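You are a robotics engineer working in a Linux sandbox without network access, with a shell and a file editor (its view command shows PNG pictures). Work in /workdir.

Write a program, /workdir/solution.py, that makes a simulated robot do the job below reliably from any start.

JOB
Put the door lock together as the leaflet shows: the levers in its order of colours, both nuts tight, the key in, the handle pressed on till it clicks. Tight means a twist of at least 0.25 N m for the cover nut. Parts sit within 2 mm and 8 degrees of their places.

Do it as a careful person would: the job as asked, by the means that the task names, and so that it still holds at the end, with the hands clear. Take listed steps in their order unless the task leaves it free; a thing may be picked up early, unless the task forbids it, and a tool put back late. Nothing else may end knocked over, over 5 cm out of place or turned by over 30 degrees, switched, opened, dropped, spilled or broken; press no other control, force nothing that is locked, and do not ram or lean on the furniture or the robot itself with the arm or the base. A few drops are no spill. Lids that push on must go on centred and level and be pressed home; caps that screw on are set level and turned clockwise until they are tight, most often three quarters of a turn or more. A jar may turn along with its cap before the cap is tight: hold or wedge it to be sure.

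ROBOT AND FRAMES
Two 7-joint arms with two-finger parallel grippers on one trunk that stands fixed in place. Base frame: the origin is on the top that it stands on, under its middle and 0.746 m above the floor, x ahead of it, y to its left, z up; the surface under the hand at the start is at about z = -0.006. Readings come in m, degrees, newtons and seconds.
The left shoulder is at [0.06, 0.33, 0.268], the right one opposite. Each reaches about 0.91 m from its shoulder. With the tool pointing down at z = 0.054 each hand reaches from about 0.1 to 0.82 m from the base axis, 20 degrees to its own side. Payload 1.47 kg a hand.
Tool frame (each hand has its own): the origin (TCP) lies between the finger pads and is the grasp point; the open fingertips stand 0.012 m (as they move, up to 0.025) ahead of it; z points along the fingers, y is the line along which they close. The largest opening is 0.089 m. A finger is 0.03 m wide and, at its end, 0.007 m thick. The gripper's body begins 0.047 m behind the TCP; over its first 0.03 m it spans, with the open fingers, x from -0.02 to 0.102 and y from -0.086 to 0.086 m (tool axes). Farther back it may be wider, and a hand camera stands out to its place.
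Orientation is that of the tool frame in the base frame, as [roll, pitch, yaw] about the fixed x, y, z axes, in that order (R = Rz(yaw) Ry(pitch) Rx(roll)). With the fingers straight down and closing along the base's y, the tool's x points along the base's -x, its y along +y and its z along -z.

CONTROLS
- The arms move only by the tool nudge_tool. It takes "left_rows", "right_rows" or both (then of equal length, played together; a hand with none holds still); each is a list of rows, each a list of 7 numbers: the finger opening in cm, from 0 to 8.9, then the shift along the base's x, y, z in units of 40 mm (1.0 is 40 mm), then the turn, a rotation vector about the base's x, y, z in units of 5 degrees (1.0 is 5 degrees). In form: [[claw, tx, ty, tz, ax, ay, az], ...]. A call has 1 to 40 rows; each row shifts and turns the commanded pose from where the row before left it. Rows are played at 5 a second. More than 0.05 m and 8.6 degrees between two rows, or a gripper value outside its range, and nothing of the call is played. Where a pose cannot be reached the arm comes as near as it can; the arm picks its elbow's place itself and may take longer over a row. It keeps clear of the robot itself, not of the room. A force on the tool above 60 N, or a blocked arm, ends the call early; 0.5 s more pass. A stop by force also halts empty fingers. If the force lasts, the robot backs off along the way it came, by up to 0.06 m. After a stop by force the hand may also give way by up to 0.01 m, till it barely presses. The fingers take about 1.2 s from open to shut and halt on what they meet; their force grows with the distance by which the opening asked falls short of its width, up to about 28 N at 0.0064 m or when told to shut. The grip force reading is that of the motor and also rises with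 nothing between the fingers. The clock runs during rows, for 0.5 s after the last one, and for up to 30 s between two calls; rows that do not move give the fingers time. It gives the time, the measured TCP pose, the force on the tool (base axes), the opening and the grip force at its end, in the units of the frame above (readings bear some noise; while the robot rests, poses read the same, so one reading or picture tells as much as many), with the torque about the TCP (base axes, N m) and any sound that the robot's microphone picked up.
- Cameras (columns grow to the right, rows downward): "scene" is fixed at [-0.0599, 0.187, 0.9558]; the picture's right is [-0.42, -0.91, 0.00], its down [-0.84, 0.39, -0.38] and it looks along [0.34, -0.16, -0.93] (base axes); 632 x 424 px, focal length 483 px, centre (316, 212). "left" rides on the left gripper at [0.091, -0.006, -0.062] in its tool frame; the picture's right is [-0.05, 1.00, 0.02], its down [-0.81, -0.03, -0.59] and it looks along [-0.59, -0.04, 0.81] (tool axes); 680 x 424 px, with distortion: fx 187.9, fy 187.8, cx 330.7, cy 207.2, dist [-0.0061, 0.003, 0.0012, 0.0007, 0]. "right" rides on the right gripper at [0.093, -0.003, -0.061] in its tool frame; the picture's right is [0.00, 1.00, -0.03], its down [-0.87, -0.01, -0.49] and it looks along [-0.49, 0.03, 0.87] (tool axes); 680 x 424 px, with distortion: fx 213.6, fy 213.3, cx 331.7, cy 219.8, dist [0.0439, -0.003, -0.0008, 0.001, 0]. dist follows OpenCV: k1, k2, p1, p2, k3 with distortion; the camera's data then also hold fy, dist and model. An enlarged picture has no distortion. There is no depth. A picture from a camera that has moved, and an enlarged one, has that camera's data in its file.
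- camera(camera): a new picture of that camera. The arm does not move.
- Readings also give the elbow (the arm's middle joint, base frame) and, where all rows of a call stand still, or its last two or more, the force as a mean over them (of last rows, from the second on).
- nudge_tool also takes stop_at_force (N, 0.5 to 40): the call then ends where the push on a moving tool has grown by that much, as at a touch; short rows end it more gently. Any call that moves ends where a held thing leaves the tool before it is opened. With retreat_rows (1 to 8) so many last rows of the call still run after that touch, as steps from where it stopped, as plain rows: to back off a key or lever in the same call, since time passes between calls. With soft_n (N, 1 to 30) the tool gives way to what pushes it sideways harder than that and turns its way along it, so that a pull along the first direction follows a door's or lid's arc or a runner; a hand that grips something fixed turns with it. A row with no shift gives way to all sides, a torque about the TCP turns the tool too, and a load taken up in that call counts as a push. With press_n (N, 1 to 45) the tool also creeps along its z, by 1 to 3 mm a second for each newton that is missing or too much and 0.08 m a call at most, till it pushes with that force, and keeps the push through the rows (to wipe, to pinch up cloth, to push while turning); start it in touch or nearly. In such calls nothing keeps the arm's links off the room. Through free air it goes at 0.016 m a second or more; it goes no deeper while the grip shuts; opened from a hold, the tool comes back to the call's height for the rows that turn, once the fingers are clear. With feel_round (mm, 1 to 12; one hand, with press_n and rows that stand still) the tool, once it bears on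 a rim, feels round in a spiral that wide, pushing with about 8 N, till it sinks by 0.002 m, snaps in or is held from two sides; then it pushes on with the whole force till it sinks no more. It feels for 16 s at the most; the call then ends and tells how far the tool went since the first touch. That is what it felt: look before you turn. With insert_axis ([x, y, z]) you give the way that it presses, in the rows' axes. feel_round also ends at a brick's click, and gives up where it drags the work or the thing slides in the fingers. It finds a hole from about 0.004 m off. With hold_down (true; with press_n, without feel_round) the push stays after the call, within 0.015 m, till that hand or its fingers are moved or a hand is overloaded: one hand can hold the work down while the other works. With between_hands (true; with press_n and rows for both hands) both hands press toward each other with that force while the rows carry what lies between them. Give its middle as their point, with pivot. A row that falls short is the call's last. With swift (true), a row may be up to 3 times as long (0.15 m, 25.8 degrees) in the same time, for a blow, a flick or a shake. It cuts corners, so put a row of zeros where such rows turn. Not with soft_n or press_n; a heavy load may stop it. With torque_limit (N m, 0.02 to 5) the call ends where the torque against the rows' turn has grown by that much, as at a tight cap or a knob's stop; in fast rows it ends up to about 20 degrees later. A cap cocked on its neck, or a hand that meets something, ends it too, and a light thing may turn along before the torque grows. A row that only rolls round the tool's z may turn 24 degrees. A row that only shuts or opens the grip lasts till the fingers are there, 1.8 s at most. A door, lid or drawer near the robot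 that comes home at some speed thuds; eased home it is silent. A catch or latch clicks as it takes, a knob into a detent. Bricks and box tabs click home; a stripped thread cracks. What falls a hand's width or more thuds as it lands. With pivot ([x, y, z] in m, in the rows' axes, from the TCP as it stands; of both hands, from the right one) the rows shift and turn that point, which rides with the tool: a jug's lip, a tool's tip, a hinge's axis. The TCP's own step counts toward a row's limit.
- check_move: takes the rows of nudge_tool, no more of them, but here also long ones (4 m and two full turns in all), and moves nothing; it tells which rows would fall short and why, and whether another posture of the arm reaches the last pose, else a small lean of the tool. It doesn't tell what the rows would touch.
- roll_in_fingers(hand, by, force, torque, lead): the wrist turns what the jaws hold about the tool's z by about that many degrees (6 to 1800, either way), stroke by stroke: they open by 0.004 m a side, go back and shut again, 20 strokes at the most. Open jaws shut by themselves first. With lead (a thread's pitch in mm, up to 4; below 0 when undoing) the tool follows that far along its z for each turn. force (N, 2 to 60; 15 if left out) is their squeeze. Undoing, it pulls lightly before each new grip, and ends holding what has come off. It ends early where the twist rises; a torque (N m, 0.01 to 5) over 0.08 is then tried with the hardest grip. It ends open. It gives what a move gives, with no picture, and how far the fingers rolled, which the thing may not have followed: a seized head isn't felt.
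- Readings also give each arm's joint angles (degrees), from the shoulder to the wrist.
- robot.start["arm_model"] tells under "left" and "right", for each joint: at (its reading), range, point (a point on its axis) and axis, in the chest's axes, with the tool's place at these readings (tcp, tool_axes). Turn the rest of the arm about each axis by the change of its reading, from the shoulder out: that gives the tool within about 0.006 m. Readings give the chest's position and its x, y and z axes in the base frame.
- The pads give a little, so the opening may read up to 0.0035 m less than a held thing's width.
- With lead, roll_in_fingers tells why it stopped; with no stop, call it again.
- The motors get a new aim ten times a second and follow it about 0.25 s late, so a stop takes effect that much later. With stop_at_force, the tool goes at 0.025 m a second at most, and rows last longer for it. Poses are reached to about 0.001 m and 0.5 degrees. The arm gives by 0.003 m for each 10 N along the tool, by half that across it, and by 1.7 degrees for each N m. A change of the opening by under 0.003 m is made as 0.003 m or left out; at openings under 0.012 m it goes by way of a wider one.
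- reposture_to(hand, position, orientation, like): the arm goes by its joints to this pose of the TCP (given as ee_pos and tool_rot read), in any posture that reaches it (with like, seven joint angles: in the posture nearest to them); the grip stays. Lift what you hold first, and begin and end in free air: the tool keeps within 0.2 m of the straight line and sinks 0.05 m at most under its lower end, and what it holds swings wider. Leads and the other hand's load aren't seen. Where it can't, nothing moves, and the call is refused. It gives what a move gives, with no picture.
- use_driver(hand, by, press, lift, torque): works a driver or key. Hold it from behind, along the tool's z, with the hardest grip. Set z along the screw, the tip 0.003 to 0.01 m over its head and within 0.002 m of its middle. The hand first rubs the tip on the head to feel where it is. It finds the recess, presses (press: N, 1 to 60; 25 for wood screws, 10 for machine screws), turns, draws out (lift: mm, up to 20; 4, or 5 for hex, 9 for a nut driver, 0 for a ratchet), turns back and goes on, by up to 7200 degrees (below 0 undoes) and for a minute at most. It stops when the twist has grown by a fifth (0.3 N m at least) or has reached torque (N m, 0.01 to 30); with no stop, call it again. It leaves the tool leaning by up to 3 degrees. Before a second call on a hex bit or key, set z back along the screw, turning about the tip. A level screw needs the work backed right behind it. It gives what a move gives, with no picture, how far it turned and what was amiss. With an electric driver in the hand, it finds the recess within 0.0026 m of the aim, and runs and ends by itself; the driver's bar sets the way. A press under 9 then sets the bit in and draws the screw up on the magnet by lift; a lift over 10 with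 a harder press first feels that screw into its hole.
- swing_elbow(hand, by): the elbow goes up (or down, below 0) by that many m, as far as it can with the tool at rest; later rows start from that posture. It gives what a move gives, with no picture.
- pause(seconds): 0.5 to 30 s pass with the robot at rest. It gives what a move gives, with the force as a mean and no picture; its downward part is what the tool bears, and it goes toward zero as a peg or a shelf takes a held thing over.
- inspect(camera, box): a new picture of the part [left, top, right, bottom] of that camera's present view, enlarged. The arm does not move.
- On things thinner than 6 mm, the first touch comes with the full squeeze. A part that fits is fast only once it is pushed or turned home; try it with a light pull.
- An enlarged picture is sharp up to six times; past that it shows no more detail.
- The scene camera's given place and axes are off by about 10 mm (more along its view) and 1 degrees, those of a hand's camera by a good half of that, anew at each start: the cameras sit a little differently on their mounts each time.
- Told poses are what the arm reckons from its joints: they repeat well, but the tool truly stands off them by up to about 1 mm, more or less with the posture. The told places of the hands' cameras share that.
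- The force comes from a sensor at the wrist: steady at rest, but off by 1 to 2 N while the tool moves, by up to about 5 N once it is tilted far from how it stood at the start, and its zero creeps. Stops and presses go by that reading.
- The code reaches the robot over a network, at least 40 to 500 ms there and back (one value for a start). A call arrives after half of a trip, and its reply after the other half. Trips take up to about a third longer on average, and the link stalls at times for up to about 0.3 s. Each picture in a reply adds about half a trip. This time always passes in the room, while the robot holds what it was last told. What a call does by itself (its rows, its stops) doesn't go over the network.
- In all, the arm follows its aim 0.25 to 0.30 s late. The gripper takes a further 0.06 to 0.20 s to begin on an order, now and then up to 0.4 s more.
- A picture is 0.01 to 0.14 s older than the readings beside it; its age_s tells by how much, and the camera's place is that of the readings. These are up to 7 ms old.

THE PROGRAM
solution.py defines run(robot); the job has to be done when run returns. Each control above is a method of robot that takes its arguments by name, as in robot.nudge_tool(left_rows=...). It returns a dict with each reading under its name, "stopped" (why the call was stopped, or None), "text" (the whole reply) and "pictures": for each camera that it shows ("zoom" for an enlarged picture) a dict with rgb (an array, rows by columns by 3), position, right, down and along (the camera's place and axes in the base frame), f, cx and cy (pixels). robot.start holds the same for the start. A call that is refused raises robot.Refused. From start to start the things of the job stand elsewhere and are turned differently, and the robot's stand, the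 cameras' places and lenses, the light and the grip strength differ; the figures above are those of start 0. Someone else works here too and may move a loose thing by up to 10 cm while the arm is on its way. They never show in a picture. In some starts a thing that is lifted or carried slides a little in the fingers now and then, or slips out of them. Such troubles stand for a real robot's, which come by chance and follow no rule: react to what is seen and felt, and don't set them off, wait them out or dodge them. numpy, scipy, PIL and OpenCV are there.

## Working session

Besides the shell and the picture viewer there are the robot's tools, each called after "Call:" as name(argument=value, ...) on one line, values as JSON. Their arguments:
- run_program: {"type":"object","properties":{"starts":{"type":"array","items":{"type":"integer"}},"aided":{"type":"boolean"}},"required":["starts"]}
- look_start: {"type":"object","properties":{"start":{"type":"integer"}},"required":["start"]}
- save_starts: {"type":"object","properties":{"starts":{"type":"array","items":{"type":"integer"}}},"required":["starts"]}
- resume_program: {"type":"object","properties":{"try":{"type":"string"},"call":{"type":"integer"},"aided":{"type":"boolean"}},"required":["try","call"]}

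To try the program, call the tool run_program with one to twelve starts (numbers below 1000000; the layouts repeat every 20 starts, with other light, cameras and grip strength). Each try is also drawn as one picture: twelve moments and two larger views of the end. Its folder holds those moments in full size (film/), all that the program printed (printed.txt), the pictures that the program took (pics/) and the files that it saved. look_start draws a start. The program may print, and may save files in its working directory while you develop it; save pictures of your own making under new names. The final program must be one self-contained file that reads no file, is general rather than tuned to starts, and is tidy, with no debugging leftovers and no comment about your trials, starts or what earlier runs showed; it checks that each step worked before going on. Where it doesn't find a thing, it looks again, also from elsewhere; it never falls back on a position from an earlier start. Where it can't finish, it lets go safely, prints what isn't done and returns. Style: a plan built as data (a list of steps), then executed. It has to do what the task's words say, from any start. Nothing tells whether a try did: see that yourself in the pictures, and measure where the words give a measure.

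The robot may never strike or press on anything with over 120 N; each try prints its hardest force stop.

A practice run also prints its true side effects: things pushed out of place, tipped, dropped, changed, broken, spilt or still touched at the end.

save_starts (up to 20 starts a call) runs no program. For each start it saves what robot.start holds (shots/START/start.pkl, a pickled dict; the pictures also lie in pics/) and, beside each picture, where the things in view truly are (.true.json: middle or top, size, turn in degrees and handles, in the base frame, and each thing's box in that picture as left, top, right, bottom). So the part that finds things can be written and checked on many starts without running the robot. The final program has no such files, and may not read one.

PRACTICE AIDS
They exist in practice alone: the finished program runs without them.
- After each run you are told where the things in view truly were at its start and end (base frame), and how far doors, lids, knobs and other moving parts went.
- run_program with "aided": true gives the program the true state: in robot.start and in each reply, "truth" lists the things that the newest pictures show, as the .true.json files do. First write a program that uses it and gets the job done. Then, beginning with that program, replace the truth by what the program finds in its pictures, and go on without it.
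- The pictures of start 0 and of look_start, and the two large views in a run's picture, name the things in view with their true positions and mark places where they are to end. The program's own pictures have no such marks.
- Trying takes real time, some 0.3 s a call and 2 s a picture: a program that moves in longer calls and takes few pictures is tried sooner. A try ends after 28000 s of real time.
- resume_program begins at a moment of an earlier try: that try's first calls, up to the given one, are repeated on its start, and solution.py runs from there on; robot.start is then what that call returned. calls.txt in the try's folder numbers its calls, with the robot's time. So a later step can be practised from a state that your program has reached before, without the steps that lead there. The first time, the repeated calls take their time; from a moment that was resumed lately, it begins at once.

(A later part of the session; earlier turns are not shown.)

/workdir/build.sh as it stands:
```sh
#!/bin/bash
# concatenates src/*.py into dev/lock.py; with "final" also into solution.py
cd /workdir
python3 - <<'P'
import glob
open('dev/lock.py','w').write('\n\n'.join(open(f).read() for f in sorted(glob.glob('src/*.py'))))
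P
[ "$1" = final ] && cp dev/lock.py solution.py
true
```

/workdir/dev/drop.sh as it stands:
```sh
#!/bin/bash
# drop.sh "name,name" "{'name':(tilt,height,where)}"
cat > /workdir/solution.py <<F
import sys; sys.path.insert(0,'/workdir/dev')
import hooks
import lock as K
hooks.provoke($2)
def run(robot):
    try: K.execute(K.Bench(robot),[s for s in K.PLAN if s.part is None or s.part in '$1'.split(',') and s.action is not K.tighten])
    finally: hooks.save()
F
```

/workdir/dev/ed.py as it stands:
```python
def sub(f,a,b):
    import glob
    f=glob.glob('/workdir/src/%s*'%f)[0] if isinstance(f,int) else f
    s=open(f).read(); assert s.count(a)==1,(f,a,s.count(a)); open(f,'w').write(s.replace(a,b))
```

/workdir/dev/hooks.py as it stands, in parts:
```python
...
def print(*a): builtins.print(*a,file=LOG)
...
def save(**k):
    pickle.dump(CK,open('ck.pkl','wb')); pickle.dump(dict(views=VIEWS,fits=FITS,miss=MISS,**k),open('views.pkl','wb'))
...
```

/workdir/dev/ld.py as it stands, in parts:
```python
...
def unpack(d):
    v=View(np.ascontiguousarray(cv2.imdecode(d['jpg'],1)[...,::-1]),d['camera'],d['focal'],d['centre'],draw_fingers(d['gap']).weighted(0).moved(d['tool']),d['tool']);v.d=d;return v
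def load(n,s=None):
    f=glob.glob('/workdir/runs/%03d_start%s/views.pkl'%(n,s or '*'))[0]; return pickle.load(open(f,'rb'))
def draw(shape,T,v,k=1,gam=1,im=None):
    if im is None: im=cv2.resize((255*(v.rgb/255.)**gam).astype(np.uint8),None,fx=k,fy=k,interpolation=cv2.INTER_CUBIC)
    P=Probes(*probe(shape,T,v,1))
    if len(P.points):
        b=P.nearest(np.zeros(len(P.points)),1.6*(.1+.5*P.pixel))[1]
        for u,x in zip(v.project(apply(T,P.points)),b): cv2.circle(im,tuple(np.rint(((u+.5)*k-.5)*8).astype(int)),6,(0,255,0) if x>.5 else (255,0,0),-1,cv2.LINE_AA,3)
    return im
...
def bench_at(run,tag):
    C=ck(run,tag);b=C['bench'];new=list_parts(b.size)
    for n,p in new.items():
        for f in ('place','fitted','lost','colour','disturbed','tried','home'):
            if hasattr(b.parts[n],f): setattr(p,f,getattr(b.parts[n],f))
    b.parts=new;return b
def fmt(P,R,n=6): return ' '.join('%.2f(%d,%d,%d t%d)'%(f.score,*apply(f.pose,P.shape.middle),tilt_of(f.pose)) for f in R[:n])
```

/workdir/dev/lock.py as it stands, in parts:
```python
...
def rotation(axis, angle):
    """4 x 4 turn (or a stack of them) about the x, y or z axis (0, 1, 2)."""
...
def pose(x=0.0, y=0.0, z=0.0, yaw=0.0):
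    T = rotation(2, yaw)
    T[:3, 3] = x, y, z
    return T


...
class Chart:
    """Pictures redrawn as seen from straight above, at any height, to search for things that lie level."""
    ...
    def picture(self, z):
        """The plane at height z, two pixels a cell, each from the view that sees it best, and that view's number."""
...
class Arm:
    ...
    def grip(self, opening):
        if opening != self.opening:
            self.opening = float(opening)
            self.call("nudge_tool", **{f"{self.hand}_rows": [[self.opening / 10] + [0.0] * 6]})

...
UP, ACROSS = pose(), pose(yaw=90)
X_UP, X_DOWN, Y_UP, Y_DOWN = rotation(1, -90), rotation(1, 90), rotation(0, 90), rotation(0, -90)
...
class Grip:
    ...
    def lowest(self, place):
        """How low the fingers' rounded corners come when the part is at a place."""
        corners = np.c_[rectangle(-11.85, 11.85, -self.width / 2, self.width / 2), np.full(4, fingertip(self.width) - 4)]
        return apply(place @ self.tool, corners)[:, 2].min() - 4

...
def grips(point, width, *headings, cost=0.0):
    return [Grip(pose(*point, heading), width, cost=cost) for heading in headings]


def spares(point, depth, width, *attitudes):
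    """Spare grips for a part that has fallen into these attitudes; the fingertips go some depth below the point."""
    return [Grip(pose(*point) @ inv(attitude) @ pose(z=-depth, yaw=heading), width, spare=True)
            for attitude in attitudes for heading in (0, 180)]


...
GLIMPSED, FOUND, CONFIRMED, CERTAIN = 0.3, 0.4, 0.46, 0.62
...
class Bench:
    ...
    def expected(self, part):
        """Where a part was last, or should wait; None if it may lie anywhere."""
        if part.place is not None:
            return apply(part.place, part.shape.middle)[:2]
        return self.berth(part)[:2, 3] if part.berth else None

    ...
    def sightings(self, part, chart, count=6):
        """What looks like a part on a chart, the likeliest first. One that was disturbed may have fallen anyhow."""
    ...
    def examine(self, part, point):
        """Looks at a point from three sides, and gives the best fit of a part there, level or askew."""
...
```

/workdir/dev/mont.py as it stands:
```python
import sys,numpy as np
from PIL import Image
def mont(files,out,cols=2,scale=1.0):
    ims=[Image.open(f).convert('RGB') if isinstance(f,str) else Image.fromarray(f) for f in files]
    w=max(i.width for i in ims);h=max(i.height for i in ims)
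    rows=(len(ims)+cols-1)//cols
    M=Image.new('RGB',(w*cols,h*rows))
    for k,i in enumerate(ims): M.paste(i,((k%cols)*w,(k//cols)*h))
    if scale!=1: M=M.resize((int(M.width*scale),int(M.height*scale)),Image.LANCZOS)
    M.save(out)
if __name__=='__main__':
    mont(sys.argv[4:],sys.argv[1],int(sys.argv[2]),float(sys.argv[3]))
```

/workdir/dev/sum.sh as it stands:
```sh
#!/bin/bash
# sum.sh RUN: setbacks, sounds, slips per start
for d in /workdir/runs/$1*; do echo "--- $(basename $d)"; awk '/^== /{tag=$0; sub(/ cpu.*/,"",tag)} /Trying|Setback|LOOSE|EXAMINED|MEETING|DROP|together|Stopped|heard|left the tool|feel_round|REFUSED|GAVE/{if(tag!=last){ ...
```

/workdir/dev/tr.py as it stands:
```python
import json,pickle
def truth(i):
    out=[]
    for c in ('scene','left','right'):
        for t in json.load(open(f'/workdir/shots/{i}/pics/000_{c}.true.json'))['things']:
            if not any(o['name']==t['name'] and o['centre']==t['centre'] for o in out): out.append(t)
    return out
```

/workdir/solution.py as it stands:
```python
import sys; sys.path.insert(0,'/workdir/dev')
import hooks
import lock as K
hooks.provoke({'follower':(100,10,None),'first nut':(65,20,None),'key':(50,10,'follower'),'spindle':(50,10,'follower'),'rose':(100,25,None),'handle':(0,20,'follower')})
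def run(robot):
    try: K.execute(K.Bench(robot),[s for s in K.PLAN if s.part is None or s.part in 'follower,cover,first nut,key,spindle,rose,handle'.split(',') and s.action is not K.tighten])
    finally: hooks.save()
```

```bash
cd /workdir && cat src/10_*.py && cat dev/t47.py dev/ld.py dev/th.py dev/ed.py; ls runs | tail -12
```

```text
"""Assembles the mortice lock as its leaflet shows.

The hand cameras find the parts and measure them against drawings of their edges. The plan is a list of
steps, each of which picks one part, seats it, and checks the result. Lengths are in mm, angles in degrees.
"""
import contextlib
import functools
import itertools
import re
from dataclasses import dataclass, field, replace

import cv2
import numpy as np
from scipy.spatial.transform import Rotation


# ---------------------------------------------------------------- geometry

def rotation(axis, angle):
    """4 x 4 turn (or a stack of them) about the x, y or z axis (0, 1, 2)."""
    a = np.radians(np.asarray(angle, float))
    T = np.tile(np.eye(4), a.shape + (1, 1))
    i, j = (axis + 1) % 3, (axis + 2) % 3
    T[..., i, i] = T[..., j, j] = np.cos(a)
    T[..., j, i] = np.sin(a)
    T[..., i, j] = -np.sin(a)
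    return T


def pose(x=0.0, y=0.0, z=0.0, yaw=0.0):
    T = rotation(2, yaw)
    T[:3, 3] = x, y, z
    return T


def twist(v):
    """Pose from a shift and a rotation vector."""
    T = pose(*v[:3])
    T[:3, :3] = cv2.Rodrigues(np.radians(np.asarray(v[3:6], float)))[0]
    return T


def turn_of(T):
    return Rotation.from_matrix(T[:3, :3]).as_rotvec(degrees=True)


def twist_of(T):
    return np.r_[T[:3, 3], turn_of(T)]


def yaw_of(T):
    return np.degrees(np.arctan2(T[1, 0], T[0, 0]))


def tilt_of(T):
    return np.degrees(np.arccos(np.clip(T[2, 2], -1, 1)))


def apply(T, points):
    return np.asarray(points, float) @ T[:3, :3].T + T[:3, 3]


def wrap(angle, period=360.0):
    return (angle + period / 2) % period - period / 2


def norm(v):
    return np.linalg.norm(v, axis=-1)


def unit(v):
    return v / np.maximum(norm(v), 1e-9)[..., None]


def box_distance(points, low, high):
    """Distance from an upright box, negative inside it."""
    beyond = np.maximum(np.subtract(low, points), np.subtract(points, high))
    return norm(np.maximum(beyond, 0)) + np.minimum(beyond.max(-1), 0)


inv = np.linalg.inv
DOWN = rotation(0, 180)
from ld import *
D=load(47); b=bench_at('047','seek 70'); P=b.parts['first nut']
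V=lambda r:[unpack(D['views'][i]) for i in r]
c=b.expected(P)
for ids in (range(70,74),range(83,87),range(109,113),[*range(70,74),*range(109,113)],[*range(96,100),*range(122,126)]):
    t=time.time();R=b.sightings(P,Chart(V(ids),c-180,c+180,1.0)); print(fmt(P,R,6),'%.0fs'%(time.time()-t)); print('    true',fmt(P,[f for f in R if norm(apply(f.pose,P.shape.middle)[:2]-(479,140))<8],4))
class A:
    def __init__(s,v): s.v=v
    def look(s,*a): return s.v
ims=[]
for ids,pt in (((90,91,92),(487,141,27)),((103,104,105),(480,145,20))):
    L=V(ids); it=iter(L); b.hover=lambda *a:A(next(it))
    f=b.examine(P,np.array(pt,float)); print(fmt(P,[f])); ims+=[draw(P.shape,f.pose,v) for v in L]
mont(ims,'a.png',3,.75)
from lock import *
import pickle,glob,time
from mont import mont
np.set_printoptions(precision=2,suppress=True,linewidth=170)
def unpack(d):
    v=View(np.ascontiguousarray(cv2.imdecode(d['jpg'],1)[...,::-1]),d['camera'],d['focal'],d['centre'],draw_fingers(d['gap']).weighted(0).moved(d['tool']),d['tool']);v.d=d;return v
def load(n,s=None):
    f=glob.glob('/workdir/runs/%03d_start%s/views.pkl'%(n,s or '*'))[0]; return pickle.load(open(f,'rb'))
def draw(shape,T,v,k=1,gam=1,im=None):
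    if im is None: im=cv2.resize((255*(v.rgb/255.)**gam).astype(np.uint8),None,fx=k,fy=k,interpolation=cv2.INTER_CUBIC)
    P=Probes(*probe(shape,T,v,1))
    if len(P.points):
        b=P.nearest(np.zeros(len(P.points)),1.6*(.1+.5*P.pixel))[1]
        for u,x in zip(v.project(apply(T,P.points)),b): cv2.circle(im,tuple(np.rint(((u+.5)*k-.5)*8).astype(int)),6,(0,255,0) if x>.5 else (255,0,0),-1,cv2.LINE_AA,3)
    return im
from tr import truth
def survey(s):
    f=sorted(glob.glob('/workdir/runs/00[679]_start%d/views.pkl'%s))[-1];D=pickle.load(open(f,'rb'))
    V=[unpack(d) for d in D['views']];T=truth(s%20)
    for d in D['views']:
        for t in d['truth'] or []:
            if not any(o['name']==t['name'] for o in T): T.append(t)
    TT={}
    for d in D['views'][::-1]+[D]:
        for t in d['truth'] or []:
            n=t['name']
            if n in TT and n=='cover nut' and norm(np.subtract(TT[n]['centre'],t['centre']))>.01: n+=' 2'
            TT.setdefault(n,t)
    return V,TT
def rectv(v,F,xr,yr,k=3,gam=.7):
    xs=np.arange(xr[0],xr[1],1/k);ys=np.arange(yr[1],yr[0],-1/k)
    P=np.stack([*np.meshgrid(xs,ys),np.zeros((len(ys),len(xs)))],-1)
    return np.uint8(255*(cv2.remap(v.rgb,v.project(apply(F,P)).astype(np.float32),None,cv2.INTER_CUBIC)/255)**gam)
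def tpose(t,z=None): return pose(t['centre'][0]*1000,t['centre'][1]*1000,t['foot_top_z'][0]*1000 if z is None else z,t['yaw'])
def show(D,ids,out='a.png',cols=3,scale=1,gam=.7,plain=False):
    ims=[]
    for i in ids:
        F=D['fits'][i];v=unpack(D['views'][F['views'][-1]])
        im=draw(Shape() if plain else Shape(F['shape'].edges.astype(float),F['shape'].solids).scaled(F['fit'].size),F['fit'].pose,v,1,gam)
        cv2.putText(im,'%d %s %.2f'%(i,F['name'],F['fit'].score),(4,20),0,.7,(0,255,255),2);ims.append(im)
    mont(ims,out,cols,scale)
def showv(D,ids,out='a.png',cols=3,scale=1,gam=.7):
    ims=[]
    for i in ids:
        im=np.uint8(255*(unpack(D['views'][i]).rgb/255)**gam);cv2.putText(im,'v%d'%i,(4,20),0,.7,(0,255,255),2);ims.append(im)
    mont(ims,out,cols,scale)
def ck(run,tag): return pickle.loads(pickle.load(open(glob.glob('/workdir/runs/%s*/ck.pkl'%run)[0],'rb'))[tag])
def showm(L,out='a.png',cols=3,scale=.75,gam=.7):
    """L: (run,start,view) -> best fit in that view"""
    ims=[];cache={}
    for r,s,n in L:
        if (r,s) not in cache: cache.clear();cache[r,s]=load(r,s)
        D=cache[r,s];v=unpack(D['views'][n]);Fs=[F for F in D['fits'] if F['views'][-1]==n]
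        F=max(Fs,key=lambda F:F['fit'].score) if Fs else None
        im=draw(Shape(F['shape'].edges.astype(float),F['shape'].solids).scaled(F['fit'].size),F['fit'].pose,v,1,gam) if F else np.uint8(255*(v.rgb/255)**gam)
        cv2.putText(im,'%d:%d %s'%(s,n,'%s %.2f'%(F['name'],F['fit'].score) if F else ''),(4,20),0,.7,(0,255,255),2);ims.append(im)
    mont(ims,out,cols,scale)
def bench_at(run,tag):
    C=ck(run,tag);b=C['bench'];new=list_parts(b.size)
    for n,p in new.items():
        for f in ('place','fitted','lost','colour','disturbed','tried','home'):
            if hasattr(b.parts[n],f): setattr(p,f,getattr(b.parts[n],f))
    b.parts=new;return b
def fmt(P,R,n=6): return ' '.join('%.2f(%d,%d,%d t%d)'%(f.score,*apply(f.pose,P.shape.middle),tilt_of(f.pose)) for f in R[:n])
"""offline: rescue planning"""
from tp import *
Arm.follow=follow
rng=np.random.default_rng(1)
for s in map(int,sys.argv[1:]):
    b=make(s)
    for n in ORDER:
        P=b.parts[n]
        if P.lost: continue
        P.tried=(pose(z=900),);xy=b.expected(P) if not P.rest else b.parts['latch bolt'].home[:2,3]
        for A in P.attitudes[1:] if n not in LEVERS[1:]+['second nut'] else []:
            P.place=pose(*xy,b.room.table,rng.uniform(0,360))@A;t=time.time();P.lost=False
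            try:
                arm,grip,place,q=choose(b,P);t1=time.time()-t;arm.travel(q);arm.part,arm.hold,arm.held=P,grip,inv(grip.tool)
                c,team,g=choose_meeting(b,arm)
                o=''
                if team:
                    o='gap %.0f B lean %d onward %.0f'%(sphere_gap(*team[0].spheres,*team[1].spheres),g.lean,onward(b,arm.other,P,g))
                    arm.travel(team[0].outside);arm.follow([nearest_posture(arm.hand,team[0].tool,team[0].outside)]);arm.other.go(team[1].outside)
                    arm.other.follow([nearest_posture(arm.other.hand,team[1].tool,team[1].outside)]);arm.follow([team[0].outside]);arm.part=None;arm.other.part,arm.other.held=P,inv(g.tool);arm.park()
                print(s,n,A[2,:3].round(1),arm.hand[0],'w%.0f L%d'%(grip.width,grip.lean),'meet %.0f'%c,o,'%.0f+%.0fs'%(t1,time.time()-t-t1),flush=True)
            except Setback as e: print(s,n,A[2,:3].round(1),e)
            for a in b.arms: a.part=None
        P.fitted=P.seat;P.lost=False
def sub(f,a,b):
    import glob
    f=glob.glob('/workdir/src/%s*'%f)[0] if isinstance(f,int) else f
    s=open(f).read(); assert s.count(a)==1,(f,a,s.count(a)); open(f,'w').write(s.replace(a,b))
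044_start95
045_start100
045_start108
045_start115
046_start101
046_start103
046_start104
046_start106
046_start107
046_start116
047_start29
048_start37
```

```bash
cd /workdir && for d in runs/0{3,4}*; do [ -f $d/log.txt ] && awk -v d=$(basename $d) '/^== /{tag=$0; sub(/ call.*/,"",tag)} /left the tool|thud|not in the fingers/{print d, tag, substr($0,1,150)}' $d/log.txt; done | cut -c1-230 | head -60
```

```text
031_start44 == set_in yellow lever    #191 t255 r nudge [298.7 -28.7  42.4] g0.0 F [0.1 0.4 0.6] {'stop_at_force': 4.0} stopped in row 7 (right hand): the held thing left the tool; the 
031_start44 == set_in yellow lever PRINT Trying again: the yellow lever is not in the fingers.
031_start45 == set_in spindle    #770 t1018 r repos [271.2  91.8 209.5] g88.8 F [ 0.4 -0.4  0.9] [ 70.  15.   2. 101. -19.  83. 132.] cl90  heard: thud, thud
037_start61 == set_in spring    #226 t305 r nudge [ 387.  -302.2   51.8] g34.3 F [0.3 0.4 0.7]  stopped in row 2 (right hand): the held thing left the tool; the commanded pose is 
044_start78 == set_in third lever    #246 t450 r nudge [152.7  30.   51.7] g0.0 F [-0.2  0.7  0.2]  stopped in row 1 (right hand): the held thing left the tool; the commanded pose is n
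044_start78 == set_in third lever PRINT Setback: the right hand did not get there: stopped in row 1 (right hand): the held thing left the tool; the commanded pose is now the measured o
044_start88 == set_in first lever    #230 t347 r nudge [ 192.2 -168.1  121.9] g0.0 F [ 0.4 -0.4 -0.2]  stopped in row 4 (right hand): the held thing left the tool; the commanded pose i
044_start88 == set_in first lever PRINT Setback: the right hand did not get there: stopped in row 4 (right hand): the held thing left the tool; the commanded pose is now the measured o
044_start88 == set_in first lever    #336 t457 r nudge [ 193.3 -167.1   42.7] g0.0 F [ 0.6 -0.2  0.1] {'stop_at_force': 3} stopped in row 8 (right hand): the held thing left the tool; 
046_start104 == set_in latch bolt    #66 t100 l nudge [342.7 -63.9  69.6] g0.0 F [ 0.5 -0.3  0.3]  stopped in row 3 (left hand): the held thing left the tool; the commanded pose is now
046_start104 == set_in latch bolt PRINT Setback: the left hand did not get there: stopped in row 3 (left hand): the held thing left the tool; the commanded pose is now the measured one
046_start104 == set_in latch bolt    #94 t156 l nudge [340.6 -61.3 116.1] g0.0 F [ 0.  -0.3  0.5]  stopped in row 5 (left hand): the held thing left the tool; the commanded pose is now
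046_start104 == set_in latch bolt PRINT Setback: the left hand did not get there: stopped in row 5 (left hand): the held thing left the tool; the commanded pose is now the measured one
046_start104 == set_in first lever    #264 t415 r nudge [210.2 256.1 119.1] g0.0 F [ 0.7 -0.6 -0.6]  stopped in row 4 (right hand): the held thing left the tool; the commanded pose is n
046_start104 == set_in first lever PRINT Setback: the right hand did not get there: stopped in row 4 (right hand): the held thing left the tool; the commanded pose is now the measured o
046_start106 == set_in follower    #84 t147 r nudge [485.9 204.8  77.2] g0.0 F [-0.3 -0.7 -0.4]  stopped in row 6 (right hand): the held thing left the tool; the commanded pose is no
046_start106 == set_in follower PRINT Setback: the right hand did not get there: stopped in row 6 (right hand): the held thing left the tool; the commanded pose is now the measured o
046_start107 == set_in spring    #133 t259 r nudge [ 388.7 -575.    48.6] g27.2 F [0.4 1.2 0.1]  heard: thud
046_start116 == tighten second nut    #660 t1084 r nudge [ 212.5 -391.7   66.1] g0.0 F [0.3 0.6 0.7]  stopped in row 1 (right hand): the held thing left the tool; the commanded pose is 
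047_start29 == set_in follower    #96 t227 r nudge [231.3 281.4 142.1] g13.7 F [ 0.3  0.1 -0.3]  heard: thud
047_start29 == set_in follower PRINT Setback: the follower is not in the fingers.
048_start37 == set_in first nut    #206 t459 l nudge [458.1 368.6  25.1] g0.0 F [-0.3 -1.4  1.1]  stopped in row 1 (left hand): the held thing left the tool; the commanded pose is no
```

```bash
cd /workdir/dev && export OMP_NUM_THREADS=1 && python - <<'P'
from ed import sub
sub(60,'''KEY_GRIPS = grips((0, 0, 52), 4.6, 90, -90) + spares((0, -4.2, 11), 2.3, 14.1, X_UP, X_DOWN)''',
'''KEY_GRIPS = (grips((0, 0, 52), 4.6, 90, -90) + spares((0, -4.2, 11), 2.3, 14.1, X_UP, X_DOWN)
             + spares((0, 0, 14), 2.8, 5.72, ACROSS @ Y_UP, ACROSS @ rotation(0, -81.3)))''')
sub(70,'''            cost += 3 * np.exp(-room / 2) + 30 * max(-room, 0) + 60 * abs(low[2, 1])
''','''            cost += 3 * np.exp(-room / 2) + 30 * max(-room, bench.room.table - 0.5 - grip.lowest(T), 0)
            cost += 60 * abs(low[2, 1])
''')
sub(65,'''        for spot in spots:
            with contextlib.suppress(Setback):
                chart, limit''','''        for spot, enough in zip(spots, CONFIRMED + np.linspace(0.05, -0.01, len(spots))):
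            with contextlib.suppress(Setback):
                chart, limit''')
sub(65,'''            if best.score > CONFIRMED:
                self.note''','''            if best.score > enough:
                self.note''')
P
cd .. && ./build.sh && cd dev && grep -n "SEEK\|EXAMINED" ../runs/048*/log.txt | cut -c1-170
```

```text
74:   SEEK follower 31
100:   EXAMINED follower at [277. 336.   8.] -> 0.80 [277.4 335.7   8.1] up [ 0. -0.  1.] low -0.9 v39 11s
198:   SEEK first nut 61
224:   EXAMINED first nut at [460. 520.  15.] -> 0.41 [463.8 524.5  10.7] up [ 1. -0.  0.] low 2.7 v67 10s
246:   EXAMINED first nut at [452. 397.   7.] -> 0.53 [452.3 396.8   7.4] up [ 0.87 -0.    0.49] low 0.2 v70 9s
267:   EXAMINED first nut at [461. 539.   7.] -> 0.46 [462.9 529.8  17.5] up [ 1. -0. -0.] low 9.5 v73 8s
283:   SEEK first nut 76
307:   EXAMINED first nut at [455. 420.   7.] -> 0.55 [455.2 419.7   7.1] up [0.87 0.   0.5 ] low -0.1 v82 9s
329:   EXAMINED first nut at [459. 518.  39.] -> 0.43 [461.9 519.8  23. ] up [1. 0. 0.] low 15.0 v85 10s
351:   EXAMINED first nut at [461. 536.  15.] -> 0.41 [462.3 520.6  20.2] up [ 1.  0. -0.] low 12.2 v88 10s
426:   SEEK key 103
453:   EXAMINED key at [278. 267.  63.] -> 0.29 [273.8 270.9   9.9] up [-1.   -0.    0.01] low 10.0 v109 10s
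474:   EXAMINED key at [337. 225.  -0.] -> 0.28 [344.5 222.3  36.8] up [-0.01  0.02  1.  ] low 5.5 v112 11s
495:   EXAMINED key at [318. 225.  -0.] -> 0.30 [317.1 228.1   8.2] up [1.   0.   0.04] low 7.0 v115 11s
518:   EXAMINED key at [262. 339.  63.] -> 0.31 [264.3 337.3   0.3] up [-1.    0.    0.01] low 0.4 v122 12s
539:   EXAMINED key at [288. 224.  32.] -> 0.31 [270.6 228.5   9.9] up [ 1.   -0.01 -0.02] low 10.0 v125 12s
560:   EXAMINED key at [264. 222.   8.] -> 0.30 [263.9 222.5  14.5] up [-1.    0.01 -0.01] low 14.7 v128 13s
591:   EXAMINED key at [260. 505.  24.] -> 0.28 [254.8 491.1  24.6] up [-1.    0.01  0.01] low 24.7 v135 12s
619:   EXAMINED key at [253. 484.  32.] -> 0.25 [222.1 500.6  66.3] up [-0. -0.  1.] low 35.1 v138 13s
646:   EXAMINED key at [226. 446.  -0.] -> 0.27 [214.5 482.7  54.1] up [ 0.01 -0.    1.  ] low 22.9 v141 14s
675:   EXAMINED key at [254. 516.  32.] -> 0.26 [250.4 526.   30.1] up [-1.  0. -0.] low 30.4 v148 13s
696:   EXAMINED key at [250. 274.  16.] -> 0.32 [279.8 266.9  39.5] up [-0. -0.  1.] low 8.2 v151 12s
720:   EXAMINED key at [269. 538.  -0.] -> 0.31 [255.2 532.7  11.1] up [-1.    0.01  0.  ] low 11.3 v154 12s
748:   EXAMINED key at [208. 264.  47.] -> 0.28 [229.3 250.4  54.6] up [-0.  0.  1.] low 23.4 v161 11s
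775:   EXAMINED key at [194. 234.  31.] -> 0.38 [226.1 258.4  31.5] up [ 0.02 -0.    1.  ] low 0.3 v164 13s
802:   EXAMINED key at [209. 229.  31.] -> 0.29 [231.3 239.3  52.2] up [-0.01  0.01  1.  ] low 20.9 v167 11s
829:   EXAMINED key at [276. 225.  39.] -> 0.32 [270.7 228.5   9.9] up [ 1.   -0.01 -0.02] low 10.1 v174 12s
850:   EXAMINED key at [279. 252.  47.] -> 0.33 [286.9 214.4   8.7] up [-1.   -0.   -0.01] low 9.0 v177 12s
871:   EXAMINED key at [237. 219.  55.] -> 0.28 [205.3 219.7  51.3] up [0.   0.01 1.  ] low 20.0 v180 12s
```

```bash
cd /workdir/dev && export OMP_NUM_THREADS=1 && cat > t48.py <<'P'
from ld import *
D=load(48); b=bench_at('048','seek 103'); P=b.parts['key']
V=lambda r:[unpack(D['views'][i]) for i in r]
c=b.expected(P); print(c,b.room.table)
for d in D['views'][103:110]:
    for t in d['truth'] or []:
        if t['name']=='key': print(t['centre'],t['yaw']); break
for ids in (range(103,107),[*range(103,107),*range(116,120)]):
    t=time.time();ch=Chart(V(ids),c-180,c+180,1.0);R=b.sightings(P,ch); print(fmt(P,R,12),'%.0fs'%(time.time()-t))
im=np.exp(ch.picture(b.room.table+5)[0])-40
Image=__import__('PIL.Image').Image; Image.fromarray(np.uint8(255*(im.clip(0,255)/255)**.7)).save('a.png')
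P
python t48.py
```

```text
[275.99 333.75] -2.888250278018546
0.68(260,339,8 t89) 0.65(260,339,5 t81) 0.62(260,339,12 t81) 0.52(345,461,32 t89) 0.52(347,466,24 t90) 0.52(278,267,63 t0) 0.51(255,479,40 t90) 0.51(262,338,8 t89) 0.51(262,339,5 t81) 0.51(263,338,13 t81) 0.50(252,472,40 t90) 0.50(347,464,24 t89) 26s
0.62(260,339,8 t89) 0.61(260,339,5 t81) 0.56(260,339,12 t81) 0.54(260,339,16 t90) 0.50(262,339,5 t81) 0.49(262,338,8 t89) 0.48(263,338,13 t81) 0.46(255,479,40 t90) 0.46(444,191,5 t81) 0.45(353,469,8 t90) 0.45(313,234,40 t89) 0.45(444,190,8 t90) 36s
```

```bash
cd /workdir/dev && export OMP_NUM_THREADS=1 && cat > t48.py <<'P'
from ld import *
D=load(48); b=bench_at('048','seek 103'); P=b.parts['key']
V=lambda r:[unpack(D['views'][i]) for i in r]
class A:
    def __init__(s,v): s.v=v
    def look(s,*a): return s.v
L=V((120,121,122)); it=iter(L); b.hover=lambda *a:A(next(it))
f=b.examine(P,np.array((260,339,8.))); print(fmt(P,[f]),f.pose[2]); mont([draw(P.shape,f.pose,v) for v in L],'a.png',3,.75)
P
python t48.py; timeout 500 python th.py 22 2>&1 | tail -30
```

```text
0.57(261,339,4 t81) [ 0.   -0.99  0.15 -1.01]
22 latch bolt [-0.  0. -1.] r w5 L0 meet inf  0+1s
22 latch bolt [-0.  1.  0.] r w8 L0 meet inf  0+1s
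22 latch bolt [ 0. -1.  0.] r w8 L0 meet inf  0+0s
22 follower [ 0.  0. -1.] r w18 L0 meet 24 gap 141 B lean -20 onward 2 0+25s
22 follower [ 1.  -0.2  0. ] l w35 L0 meet 52 gap 35 B lean -45 onward 28 1+8s
22 follower [-1.  -0.2  0. ] r w35 L0 meet 66 gap 35 B lean -45 onward 43 0+8s
22 dead bolt [-0.  0. -1.] r w21 L0 meet inf  0+1s
22 dead bolt [-0.  1.  0.] r w3 L0 meet inf  0+1s
22 dead bolt [ 0. -1.  0.] r w3 L0 meet inf  0+1s
22 first lever [ 0.  0. -1.] r w61 L0 meet 29 gap 110 B lean -45 onward 6 0+9s
22 first nut [ 0.  0. -1.] l w13 L0 meet 22 gap 141 B lean 0 onward 4 1+14s
22 first nut [1. 0. 0.] l w13 L1 meet 13 gap 35 B lean 0 onward 4 108+6s
22 first nut [0.9 0.  0.5] r w23 L28 meet inf  61+0s
22 key [1. 0. 0.] r w14 L0 meet 55 gap 21 B lean 0 onward 40 0+13s
22 key [-1.  0.  0.] r w14 L-45 meet 57 gap 13 B lean 0 onward 40 1+12s
22 key [0. 1. 0.] r w6 L0 meet 47 gap 47 B lean 0 onward 40 0+11s
22 key [ 0.  -1.   0.2] r w6 L0 meet 51 gap 28 B lean 0 onward 40 0+15s
22 spindle [1. 0. 0.] r w8 L0 meet 20 gap 106 B lean -20 onward 4 0+5s
22 rose [ 0.  0. -1.] l w41 L0 meet 25 gap 129 B lean 0 onward 8 1+13s
22 handle [-0.  1.  0.] r w18 L-45 meet 97 gap 15 B lean -45 onward 41 1+5s
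22 handle [ 0. -1.  0.] r w18 L0 meet 25 gap 23 B lean -20 onward 1 0+2s
```

```bash
cd /workdir && dev/drop.sh "follower,cover,key,spindle,rose,handle" "{'key':(20,50,'follower'),'spindle':(20,50,'follower'),'handle':(0,60,'follower')}" && cat solution.py
```

```text
import sys; sys.path.insert(0,'/workdir/dev')
import hooks
import lock as K
hooks.provoke({'key':(20,50,'follower'),'spindle':(20,50,'follower'),'handle':(0,60,'follower')})
def run(robot):
    try: K.execute(K.Bench(robot),[s for s in K.PLAN if s.part is None or s.part in 'follower,cover,key,spindle,rose,handle'.split(',') and s.action is not K.tighten])
    finally: hooks.save()
```

Call:
run_program(starts=[37], aided=true)

```text
start 37: the program ran to its end; ended at 869 s after 435 calls; force stops 0; side effects: none; picture: runs/049_start37/film.png
truly, at the start (base frame, m): lock case middle [0.277, 0.012, 0.016], turned -96.0 degrees; red lock lever middle [0.192, 0.245, 0.012], turned -92.0 degrees; yellow lock lever middle [0.242, 0.242, 0.012], turned -95.0 degrees; green lock lever middle [0.295, 0.249, 0.012], turned 85.0 degrees; blue lock lever middle [0.356, 0.243, 0.012], turned 87.0 degrees; latch bolt middle [0.404, 0.002, 0.006], turned -116.0 degrees; dead bolt middle [0.434, 0.175, 0.006], turned -80.0 degrees; brass follower middle [0.275, 0.336, 0.008], turned -96.0 degrees; nylon spacer middle [0.336, 0.339, -0.001], turned -116.0 degrees; handle rose middle [0.491, 0.266, 0.0], turned -58.0 degrees; lock cover middle [0.319, -0.168, 0.018], turned -84.0 degrees; square spindle middle [0.414, -0.136, 0.027], turned 5.0 degrees; door key middle [0.413, -0.187, 0.035], turned -91.0 degrees; coil spring middle [0.413, -0.242, 0.022], turned 87.0 degrees;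 cover nut middle [0.45, 0.401, 0.006], turned 97.0 degrees; cover nut middle [0.461, 0.334, 0.006], turned 113.0 degrees
truly, at the end (base frame, m): lock case middle [0.277, 0.012, 0.016], turned -96.0 degrees; red lock lever middle [0.192, 0.245, 0.012], turned -92.0 degrees; yellow lock lever middle [0.242, 0.242, 0.012], turned -95.0 degrees; green lock lever middle [0.295, 0.249, 0.012], turned 85.0 degrees; blue lock lever middle [0.356, 0.243, 0.012], turned 87.0 degrees; latch bolt middle [0.404, 0.002, 0.006], turned -116.0 degrees; dead bolt middle [0.434, 0.175, 0.006], turned -80.0 degrees; brass follower middle [0.297, 0.059, 0.011], turned -95.0 degrees; nylon spacer middle [0.336, 0.339, -0.001], turned -116.0 degrees; handle rose middle [0.29, 0.06, 0.027], turned -3.0 degrees; lock cover middle [0.277, 0.011, 0.027], turned -96.0 degrees; square spindle middle [0.289, 0.06, 0.026], turned 175.0 degrees; door key middle [0.242, -0.002, 0.034], turned -95.0 degrees; coil spring middle [0.413, -0.242, 0.023], turned 87.0 degrees; cover nut middle [0.45, 0.401, 0.006], turned 97.0 degrees; cover nut middle [0.461, 0.334, 0.006], turned 113.0 degrees
```

```bash
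cd /workdir && dev/sum.sh 049 200
```

```text
--- 049_start37
== set_in key call 105
   DROP key tilt 20
PRINT Setback: practice drop.
   EXAMINED key at [286. 343.   5.] -> 0.68 [286.2 342.9   4.7] up [-0.   -0.99  0.15] low -0.2 v59 14s
   LOOSE key [-322.15  -12.56    0.48  -76.76  -33.12   38.86]
   MEETING 13.1 0 [array([-0.66,  0.65, -0.38]), array([-0.66, -0.65, -0.38])] gap 27 2s
== set_in spindle call 191
   DROP spindle tilt 20
PRINT Setback: practice drop.
   EXAMINED spindle at [285. 360.   0.] -> 0.70 [284.8 359.4  -0.9] up [ 1.   -0.01  0.  ] low -1.3 v86 6s
   LOOSE spindle [  19.97 -323.08   -0.37  -87.87  -54.36  -87.52]
   MEETING 9.7 0 [array([-0.68, -0.71, -0.18]), array([-0.68,  0.71, -0.18])] gap 46 2s
   #251 REFUSED the robot refused reposture_to: it found no way there; nothing moved
   #255 REFUSED the robot refused reposture_to: it found no way there; nothing moved
PRINT Setback: the right arm does not get into its posture.
   MEETING 11.2 0 [array([-0.68, -0.71, -0.18]), array([-0.68,  0.71, -0.18])] gap 47 3s
   #257 REFUSED the robot refused reposture_to: it found no way there; nothing moved
   #259 REFUSED the robot refused reposture_to: it found no way there; nothing moved
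PRINT Setback: the right arm does not get into its posture.
   MEETING 11.2 0 [array([-0.68, -0.71, -0.18]), array([-0.68,  0.71, -0.18])] gap 47 4s
   #261 REFUSED the robot refused reposture_to: it found no way there; nothing moved
   #264 REFUSED the robot refused reposture_to: it found no way there; nothing moved
== set_in handle call 332
   DROP handle tilt 0
PRINT Setback: practice drop.
   EXAMINED handle at [272. 408.   5.] -> 0.74 [272.  408.4   4.5] up [ 0.    1.   -0.01] low -1.1 v123 11s
   LOOSE handle [-296.11  -31.26  -25.9    90.5    -6.84   -6.62]
PRINT Setback: the hand met something over the handle.
   LOOSE handle [-294.83  -30.85  -25.07   90.81   -7.24   -6.3 ]
PRINT Setback: the hand met something over the handle.
   LOOSE handle [-294.78  -30.68  -24.61   90.99   -7.42   -6.19]
PRINT Setback: the hand met something over the handle.
   LOOSE handle [-294.73  -30.48  -24.4    91.1    -7.43   -6.19]
PRINT Setback: the hand met something over the handle.
   LOOSE handle [-294.66  -30.84  -24.3    91.21   -7.42   -6.2 ]
PRINT Setback: the hand met something over the handle.
   LOOSE handle [-294.76  -30.79  -24.15   91.3    -7.47   -6.15]
PRINT Setback: the hand met something over the handle.
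   LOOSE handle [-294.73  -30.59  -24.17   91.29   -7.46   -6.17]
PRINT Setback: the hand met something over the handle.
   LOOSE handle [-294.66  -30.44  -24.11   91.29   -7.49   -6.13]
PRINT Setback: the hand met something over the handle.
   LOOSE handle [-294.75  -30.93  -24.11   91.2    -7.52   -6.12]
PRINT Setback: the hand met something over the handle.
   LOOSE handle [-294.74  -30.66  -24.09   91.42   -7.54   -6.1 ]
PRINT Setback: the hand met something over the handle.
   LOOSE handle [-297.32  -30.74  -24.06   90.86   -7.93   -5.67]
PRINT Setback: the hand met something over the handle.
   LOOSE handle [-297.42  -30.55  -23.65   91.02   -8.3    -5.24]
PRINT Setback: the hand met something over the handle.
   LOOSE handle [-296.53  -30.36  -25.67   91.49   -6.77   -6.51]
PRINT Setback: the hand met something over the handle.
PRINT Stopped: 14 attempts to put the handle on failed. Not done: put the handle on, press the handle home, bring the hands clear.
```

View /workdir/runs/049_start37/film.png

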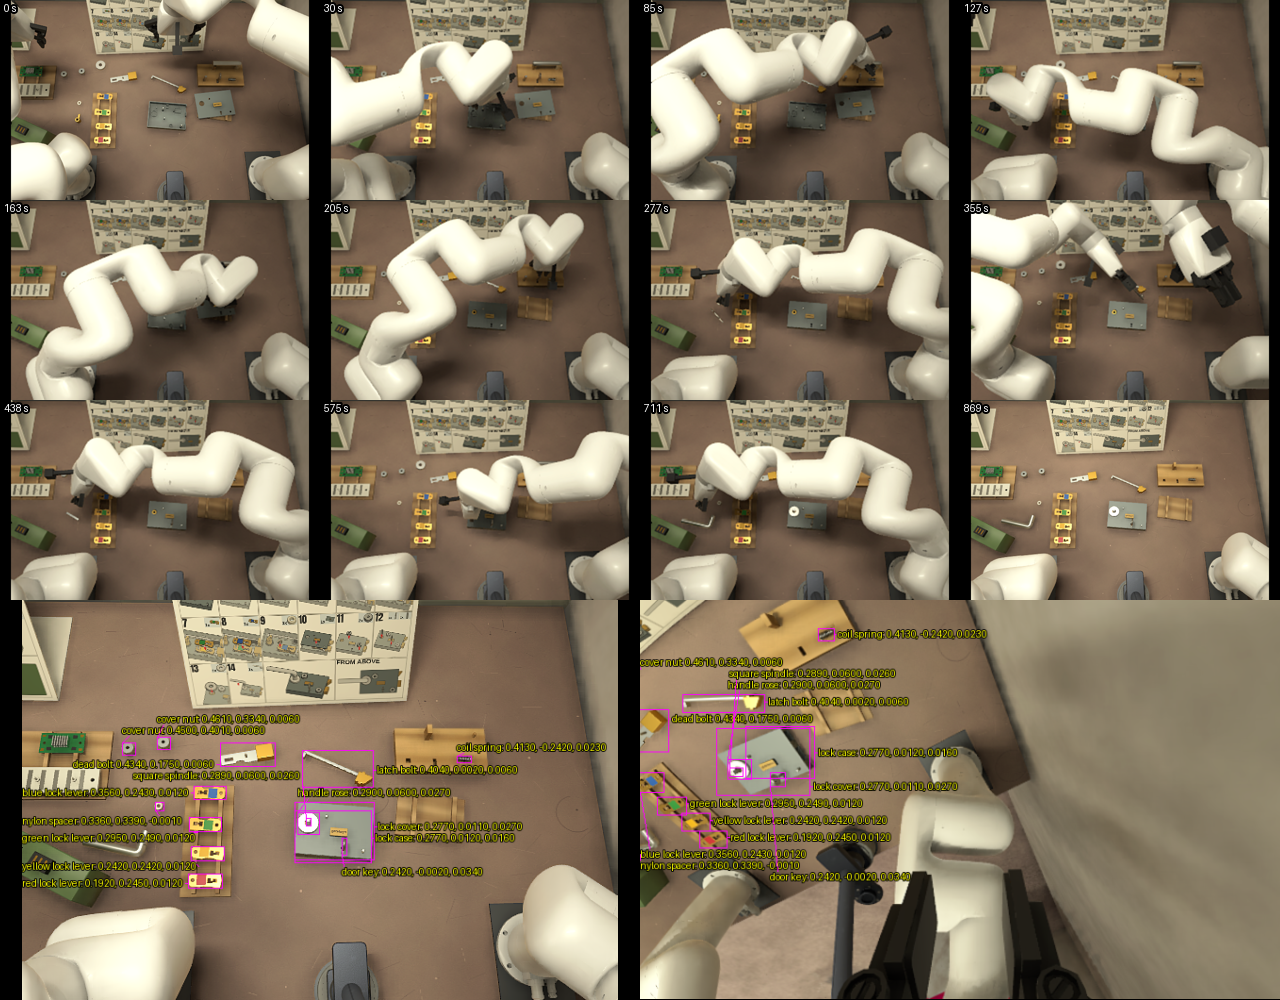

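```bash
cd /workdir && awk '/MEETING 9.7/{p=1} p{print} /#275/{exit}' runs/049*/log.txt | cut -c1-200 | head -60; awk '/MEETING 13.1/{p=1} p{print} /== /{if(p)exit}' runs/049*/log.txt | cut -c1-170 | head -50
```

```text
   MEETING 9.7 0 [array([-0.68, -0.71, -0.18]), array([-0.68,  0.71, -0.18])] gap 46 2s
   #247 t487 l repos [361.1  88.4 201.4] g7.6 F [-1.5  2.   3.1] [ -2.  21.  -5. 119. -52. 103.  68.] cl65  
   #248 t489 r nudge [ 220.8 -331.2  577.6] g16.7 F [-0.1 -0.6  0.5]  
   #249 t490 l nudge [313.3  39.8 188.9] g7.6 F [-1.3  1.7  2.9]  
      fit78 v90 spindle: 0.76 seen 58 [-0.18 -0.1  -0.16  0.01 -0.57 -0.04] 0.0s 
      held [-0.04  0.25 -1.02 -0.1   0.75 -0.08] to seat [-28.1   -6.46 183.32  72.29 -35.21 -25.4 ]
   #251 REFUSED the robot refused reposture_to: it found no way there; nothing moved
   #252 t493 r repos [ 213.8 -240.5  564.2] g16.7 F [-0.1 -0.7  0.6] [-26. -28.  27.  76.   8. 143.  25.] cl44  
   #253 t494 r repos [ 167.5 -173.4  563.3] g16.7 F [-0.3 -0.6  0.7] [-17. -22.  34.  71.  18. 151.  46.] cl32  
   #254 t496 r repos [ 102.  -144.5  575.1] g16.7 F [-0.2 -0.7  0.7] [ -8. -17.  42.  67.  28. 160.  68.] cl33  
   #255 REFUSED the robot refused reposture_to: it found no way there; nothing moved
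   #256 t498 r nudge [  44.9 -154.   598.1] g16.7 F [-0.1 -0.8  0.6]  
PRINT Setback: the right arm does not get into its posture.
   MEETING 11.2 0 [array([-0.68, -0.71, -0.18]), array([-0.68,  0.71, -0.18])] gap 47 3s
   #257 REFUSED the robot refused reposture_to: it found no way there; nothing moved
   #258 t504 r repos [  98.1 -152.7  588.6] g16.7 F [ 0.  -0.9  0.5] [ 45.  -2.  11.  62.  29. 165.  91.] cl48  
   #259 REFUSED the robot refused reposture_to: it found no way there; nothing moved
   #260 t508 r nudge [ 151.6 -163.3  582.1] g16.7 F [ 0.3 -0.7  0.5]  
PRINT Setback: the right arm does not get into its posture.
   MEETING 11.2 0 [array([-0.68, -0.71, -0.18]), array([-0.68,  0.71, -0.18])] gap 47 4s
   #261 REFUSED the robot refused reposture_to: it found no way there; nothing moved
   #262 t513 r repos [ 150.  -185.8  590.8] g16.7 F [ 0.  -0.7  0.4] [141. -17. -71.  61.  21. 162. 106.] cl-15  
   #263 t515 r repos [ 147.4 -200.3  596.8] g16.7 F [-0.1 -0.5  0.4] [127. -12. -62.  59.  16. 165.  97.] cl-1  
   #264 REFUSED the robot refused reposture_to: it found no way there; nothing moved
   #265 t516 r nudge [ 146.1 -207.3  601. ] g16.7 F [-0.1 -0.6  0.2]  
   #266 t519 r repos [ 294.  -230.2  545.4] g16.7 F [-0.2 -0.5  0.6] [ 14.  12.  12.  50.   2. 164.  40.] cl22  
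   #267 t520 r repos [ 384.3 -191.6  498.8] g16.7 F [ 0.3 -1.2  0.6] [ 24.  30.  19.  30. -24. 160.  23.] cl85  
   #268 t523 r repos [  17.4 -122.6  666.1] g16.7 F [-0.4 -0.2  0.4] [ -8. -27.  39.  31.  26. 151.  63.] cl27  
   #269 t525 r repos [ 219.5 -332.   577.7] g16.7 F [ 0.1 -0.4  0.5] [-38. -35.  19.  80.  -1. 135.   2.] cl59  
   #270 t527 l repos [361.3  88.1 201.6] g7.6 F [-1.1  2.   2.9] [ -1.  21.  -5. 119. -53. 103.  68.] cl66  
   #271 t529 l nudge [313.9  38.7 188.7] g7.6 F [-1.2  1.9  3.3]  
      fit79 v91 spindle: 0.74 seen 58 [-0.12 -0.01 -0.14 -0.03 -0.26 -0.01] 0.0s 
      held [-0.19  0.26 -1.06 -0.12  1.01 -0.11] to seat [-29.38  -6.9  182.79  72.54 -35.25 -25.43]
   #273 t532 r repos [ 145.5 -227.2  471.9] g16.7 F [-0.1 -0.6  0.5] [ -4.  -9.  36. 109.   9. 163.  35.] cl22  
   #274 t535 r repos [187.7 -47.3 307.6] g16.7 F [ 0.  -0.6  0.7] [ 90.  46. -69. 102.  45. 160. 105.] cl52  
   #275 t536 r repos [384.  -67.8 206.6] g16.7 F [-0.3 -0.6  0.5] [ 63.  51. -70. 110.  79. 140. 101.] cl86  
   MEETING 13.1 0 [array([-0.66,  0.65, -0.38]), array([-0.66, -0.65, -0.38])] gap 27 2s
   #157 t326 r repos [267.2 315.3 186.1] g5.6 F [ 0.  -0.1  0.6] [69. 46.  6. 57. -4. 76. 32.] cl48  
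   #158 t330 r repos [356.5 -83.6 212. ] g5.6 F [-0.1  0.   1. ] [ 48.  17. -42. 120.  55. 105. -79.] cl48  
   #159 t331 l nudge [296.4 350.7 594. ] g14.0 F [ 0.3  0.7 -0.2]  
   #160 t332 r nudge [310.3 -38.  184.7] g5.6 F [-0.1  0.   1. ]  
      fit47 v63 key: 0.50 seen 102 [ 0.04 -0.12 -0.22  0.13  0.24  0.02] 1.5s 
      held [-0.55 -0.04 -0.29  0.15 -0.55 -0.38] to seat [ 26.53  47.65 172.   -79.06  13.58 103.25]
   #162 t337 l repos [382.5  61.4 226.4] g14.0 F [-1.5  1.8  2.1] [ -22.   16.   12.  114.  -53.  101. -108.] cl95  
   #163 t338 l nudge [381.1  60.4 225.7] g14.0 F [-1.7  1.8  2.2] {'stop_at_force': 6} 
   #165 t341 l nudge [355.   34.3 210.9] g14.0 F [-1.   1.6  2.8] {'stop_at_force': 6} 
   #167 t343 l nudge [343.2  23.1 203.2] g14.0 F [-1.6  2.   2.1] {'stop_at_force': 6} 
      fit48 v66 key: 0.52 seen 227 [-0.67  0.95 -0.11 -0.11 -0.19 -0.03] 0.2s CONFIRM
   #169 t345 l nudge [333.6  15.1 199.5] g14.0 F [-2.   1.6  2.6] {'stop_at_force': 5} 
   #170 t346 l nudge [333.7  15.3 199.4] g4.0 F [-2.   1.7  2.4]  
   #171 t348 r nudge [310.4 -38.2 184.9] g16.0 F [ 0.  -0.2  1.4]  
   #172 t350 r nudge [357.1 -83.1 211.6] g16.0 F [-0.2  0.   1.2]  
   #173 t353 r repos [243.6 -45.9 369.6] g16.0 F [ 0.1 -0.3  0.9] [ 13.   9.  24.  95.  31. 126. -39.] cl34  
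   #174 t355 r repos [ 200.  -158.1  477.8] g16.0 F [ 0.4 -0.5  0.6] [ -2.  10.  42.  90.  25. 160.  13.] cl28  
   #175 t357 r repos [ 107.9 -104.9  528.2] g16.0 F [-0.5  0.   0.9] [-30. -45.  37.  80.  29. 148.   7.] cl54  
   #176 t359 r repos [ 220.4 -331.9  577.5] g16.0 F [0.  0.  0.6] [-38. -34.  20.  80.  -0. 135.   1.] cl59  
   #177 t362 l repos [241.   -2.2 172.5] g4.0 F [ 0.1  0.7 -0.4] [-58. -14.  -3. 141.  -1.  53. -55.] cl128  
      fit49 v67 key: 0.76 seen 53 [-0.15  0.27  0.08  0.18  0.22 -0.14] 0.0s 
      held [ 0.55 -0.1   1.22  0.25  0.03 -0.28] to seat [  0.1    0.53 100.18  -0.15   0.17  -0.27]
      fit50 v68 case: 0.75 seen 394 [-0.17  0.24  0.23  0.01 -0.02  0.03] 0.2s 
      fit51 v69 cover: 0.92 seen 352 [0.07 0.02 0.09 0.12 0.06 0.  ] 0.1s 
   #181 t364 l nudge [241.5  -2.4 111.5] g4.0 F [ 0.5 -0.1 -0.3]  
      fit52 v70 key: 0.76 seen 53 [ 0.    0.19  0.07  0.16  0.05 -0.17] 0.0s 
      held [ 0.7  -0.12  1.3   0.31 -0.13 -0.45] to seat [ 0.38  0.46 38.52  0.06  0.27 -0.45]
      fit53 v71 case: 0.80 seen 399 [-0.01 -0.07 -0.03  0.01 -0.02 -0.02] 0.2s 
      fit54 v72 cover: 0.89 seen 336 [0.12 0.04 0.08 0.06 0.02 0.02] 0.1s 
   #185 t367 l nudge [241.4  -1.9  99.2] g4.0 F [ 0.4  0.6 -0.3]  
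   #186 t368 l pause [241.5  -1.8  99.2] g4.0 F [ 0.3  0.4 -0.4] {'seconds': 0.6} 
   #187 t375 l nudge [241.4  -2.2  72.7] g4.0 F [0.2 0.3 0. ] {'stop_at_force': 4.0} stopped in row 29 (left hand) TOUCH
   DEPTH [ 0.8   0.48  0.21  0.03 -0.07 -0.11]
   #188 t376 l nudge [241.4  -2.1  72.6] g10.1 F [0.2 0.3 0. ]  
   #189 t378 l nudge [241.   -2.4 122.2] g10.1 F [ 0.6  0.6 -0.5]  
      fit55 v73 case: 0.74 seen 385 [-0.1  -0.11 -0.05  0.   -0.    0.04] 0.2s 
      fit56 v74 key: 0.77 seen 47 [ 0.46 -0.18  0.01  0.27  0.42  0.41] 0.1s 
   FITTED key [ 0.2  -0.01  0.01  0.31  0.32  0.27]
== straighten key call 191 cpu 123
```

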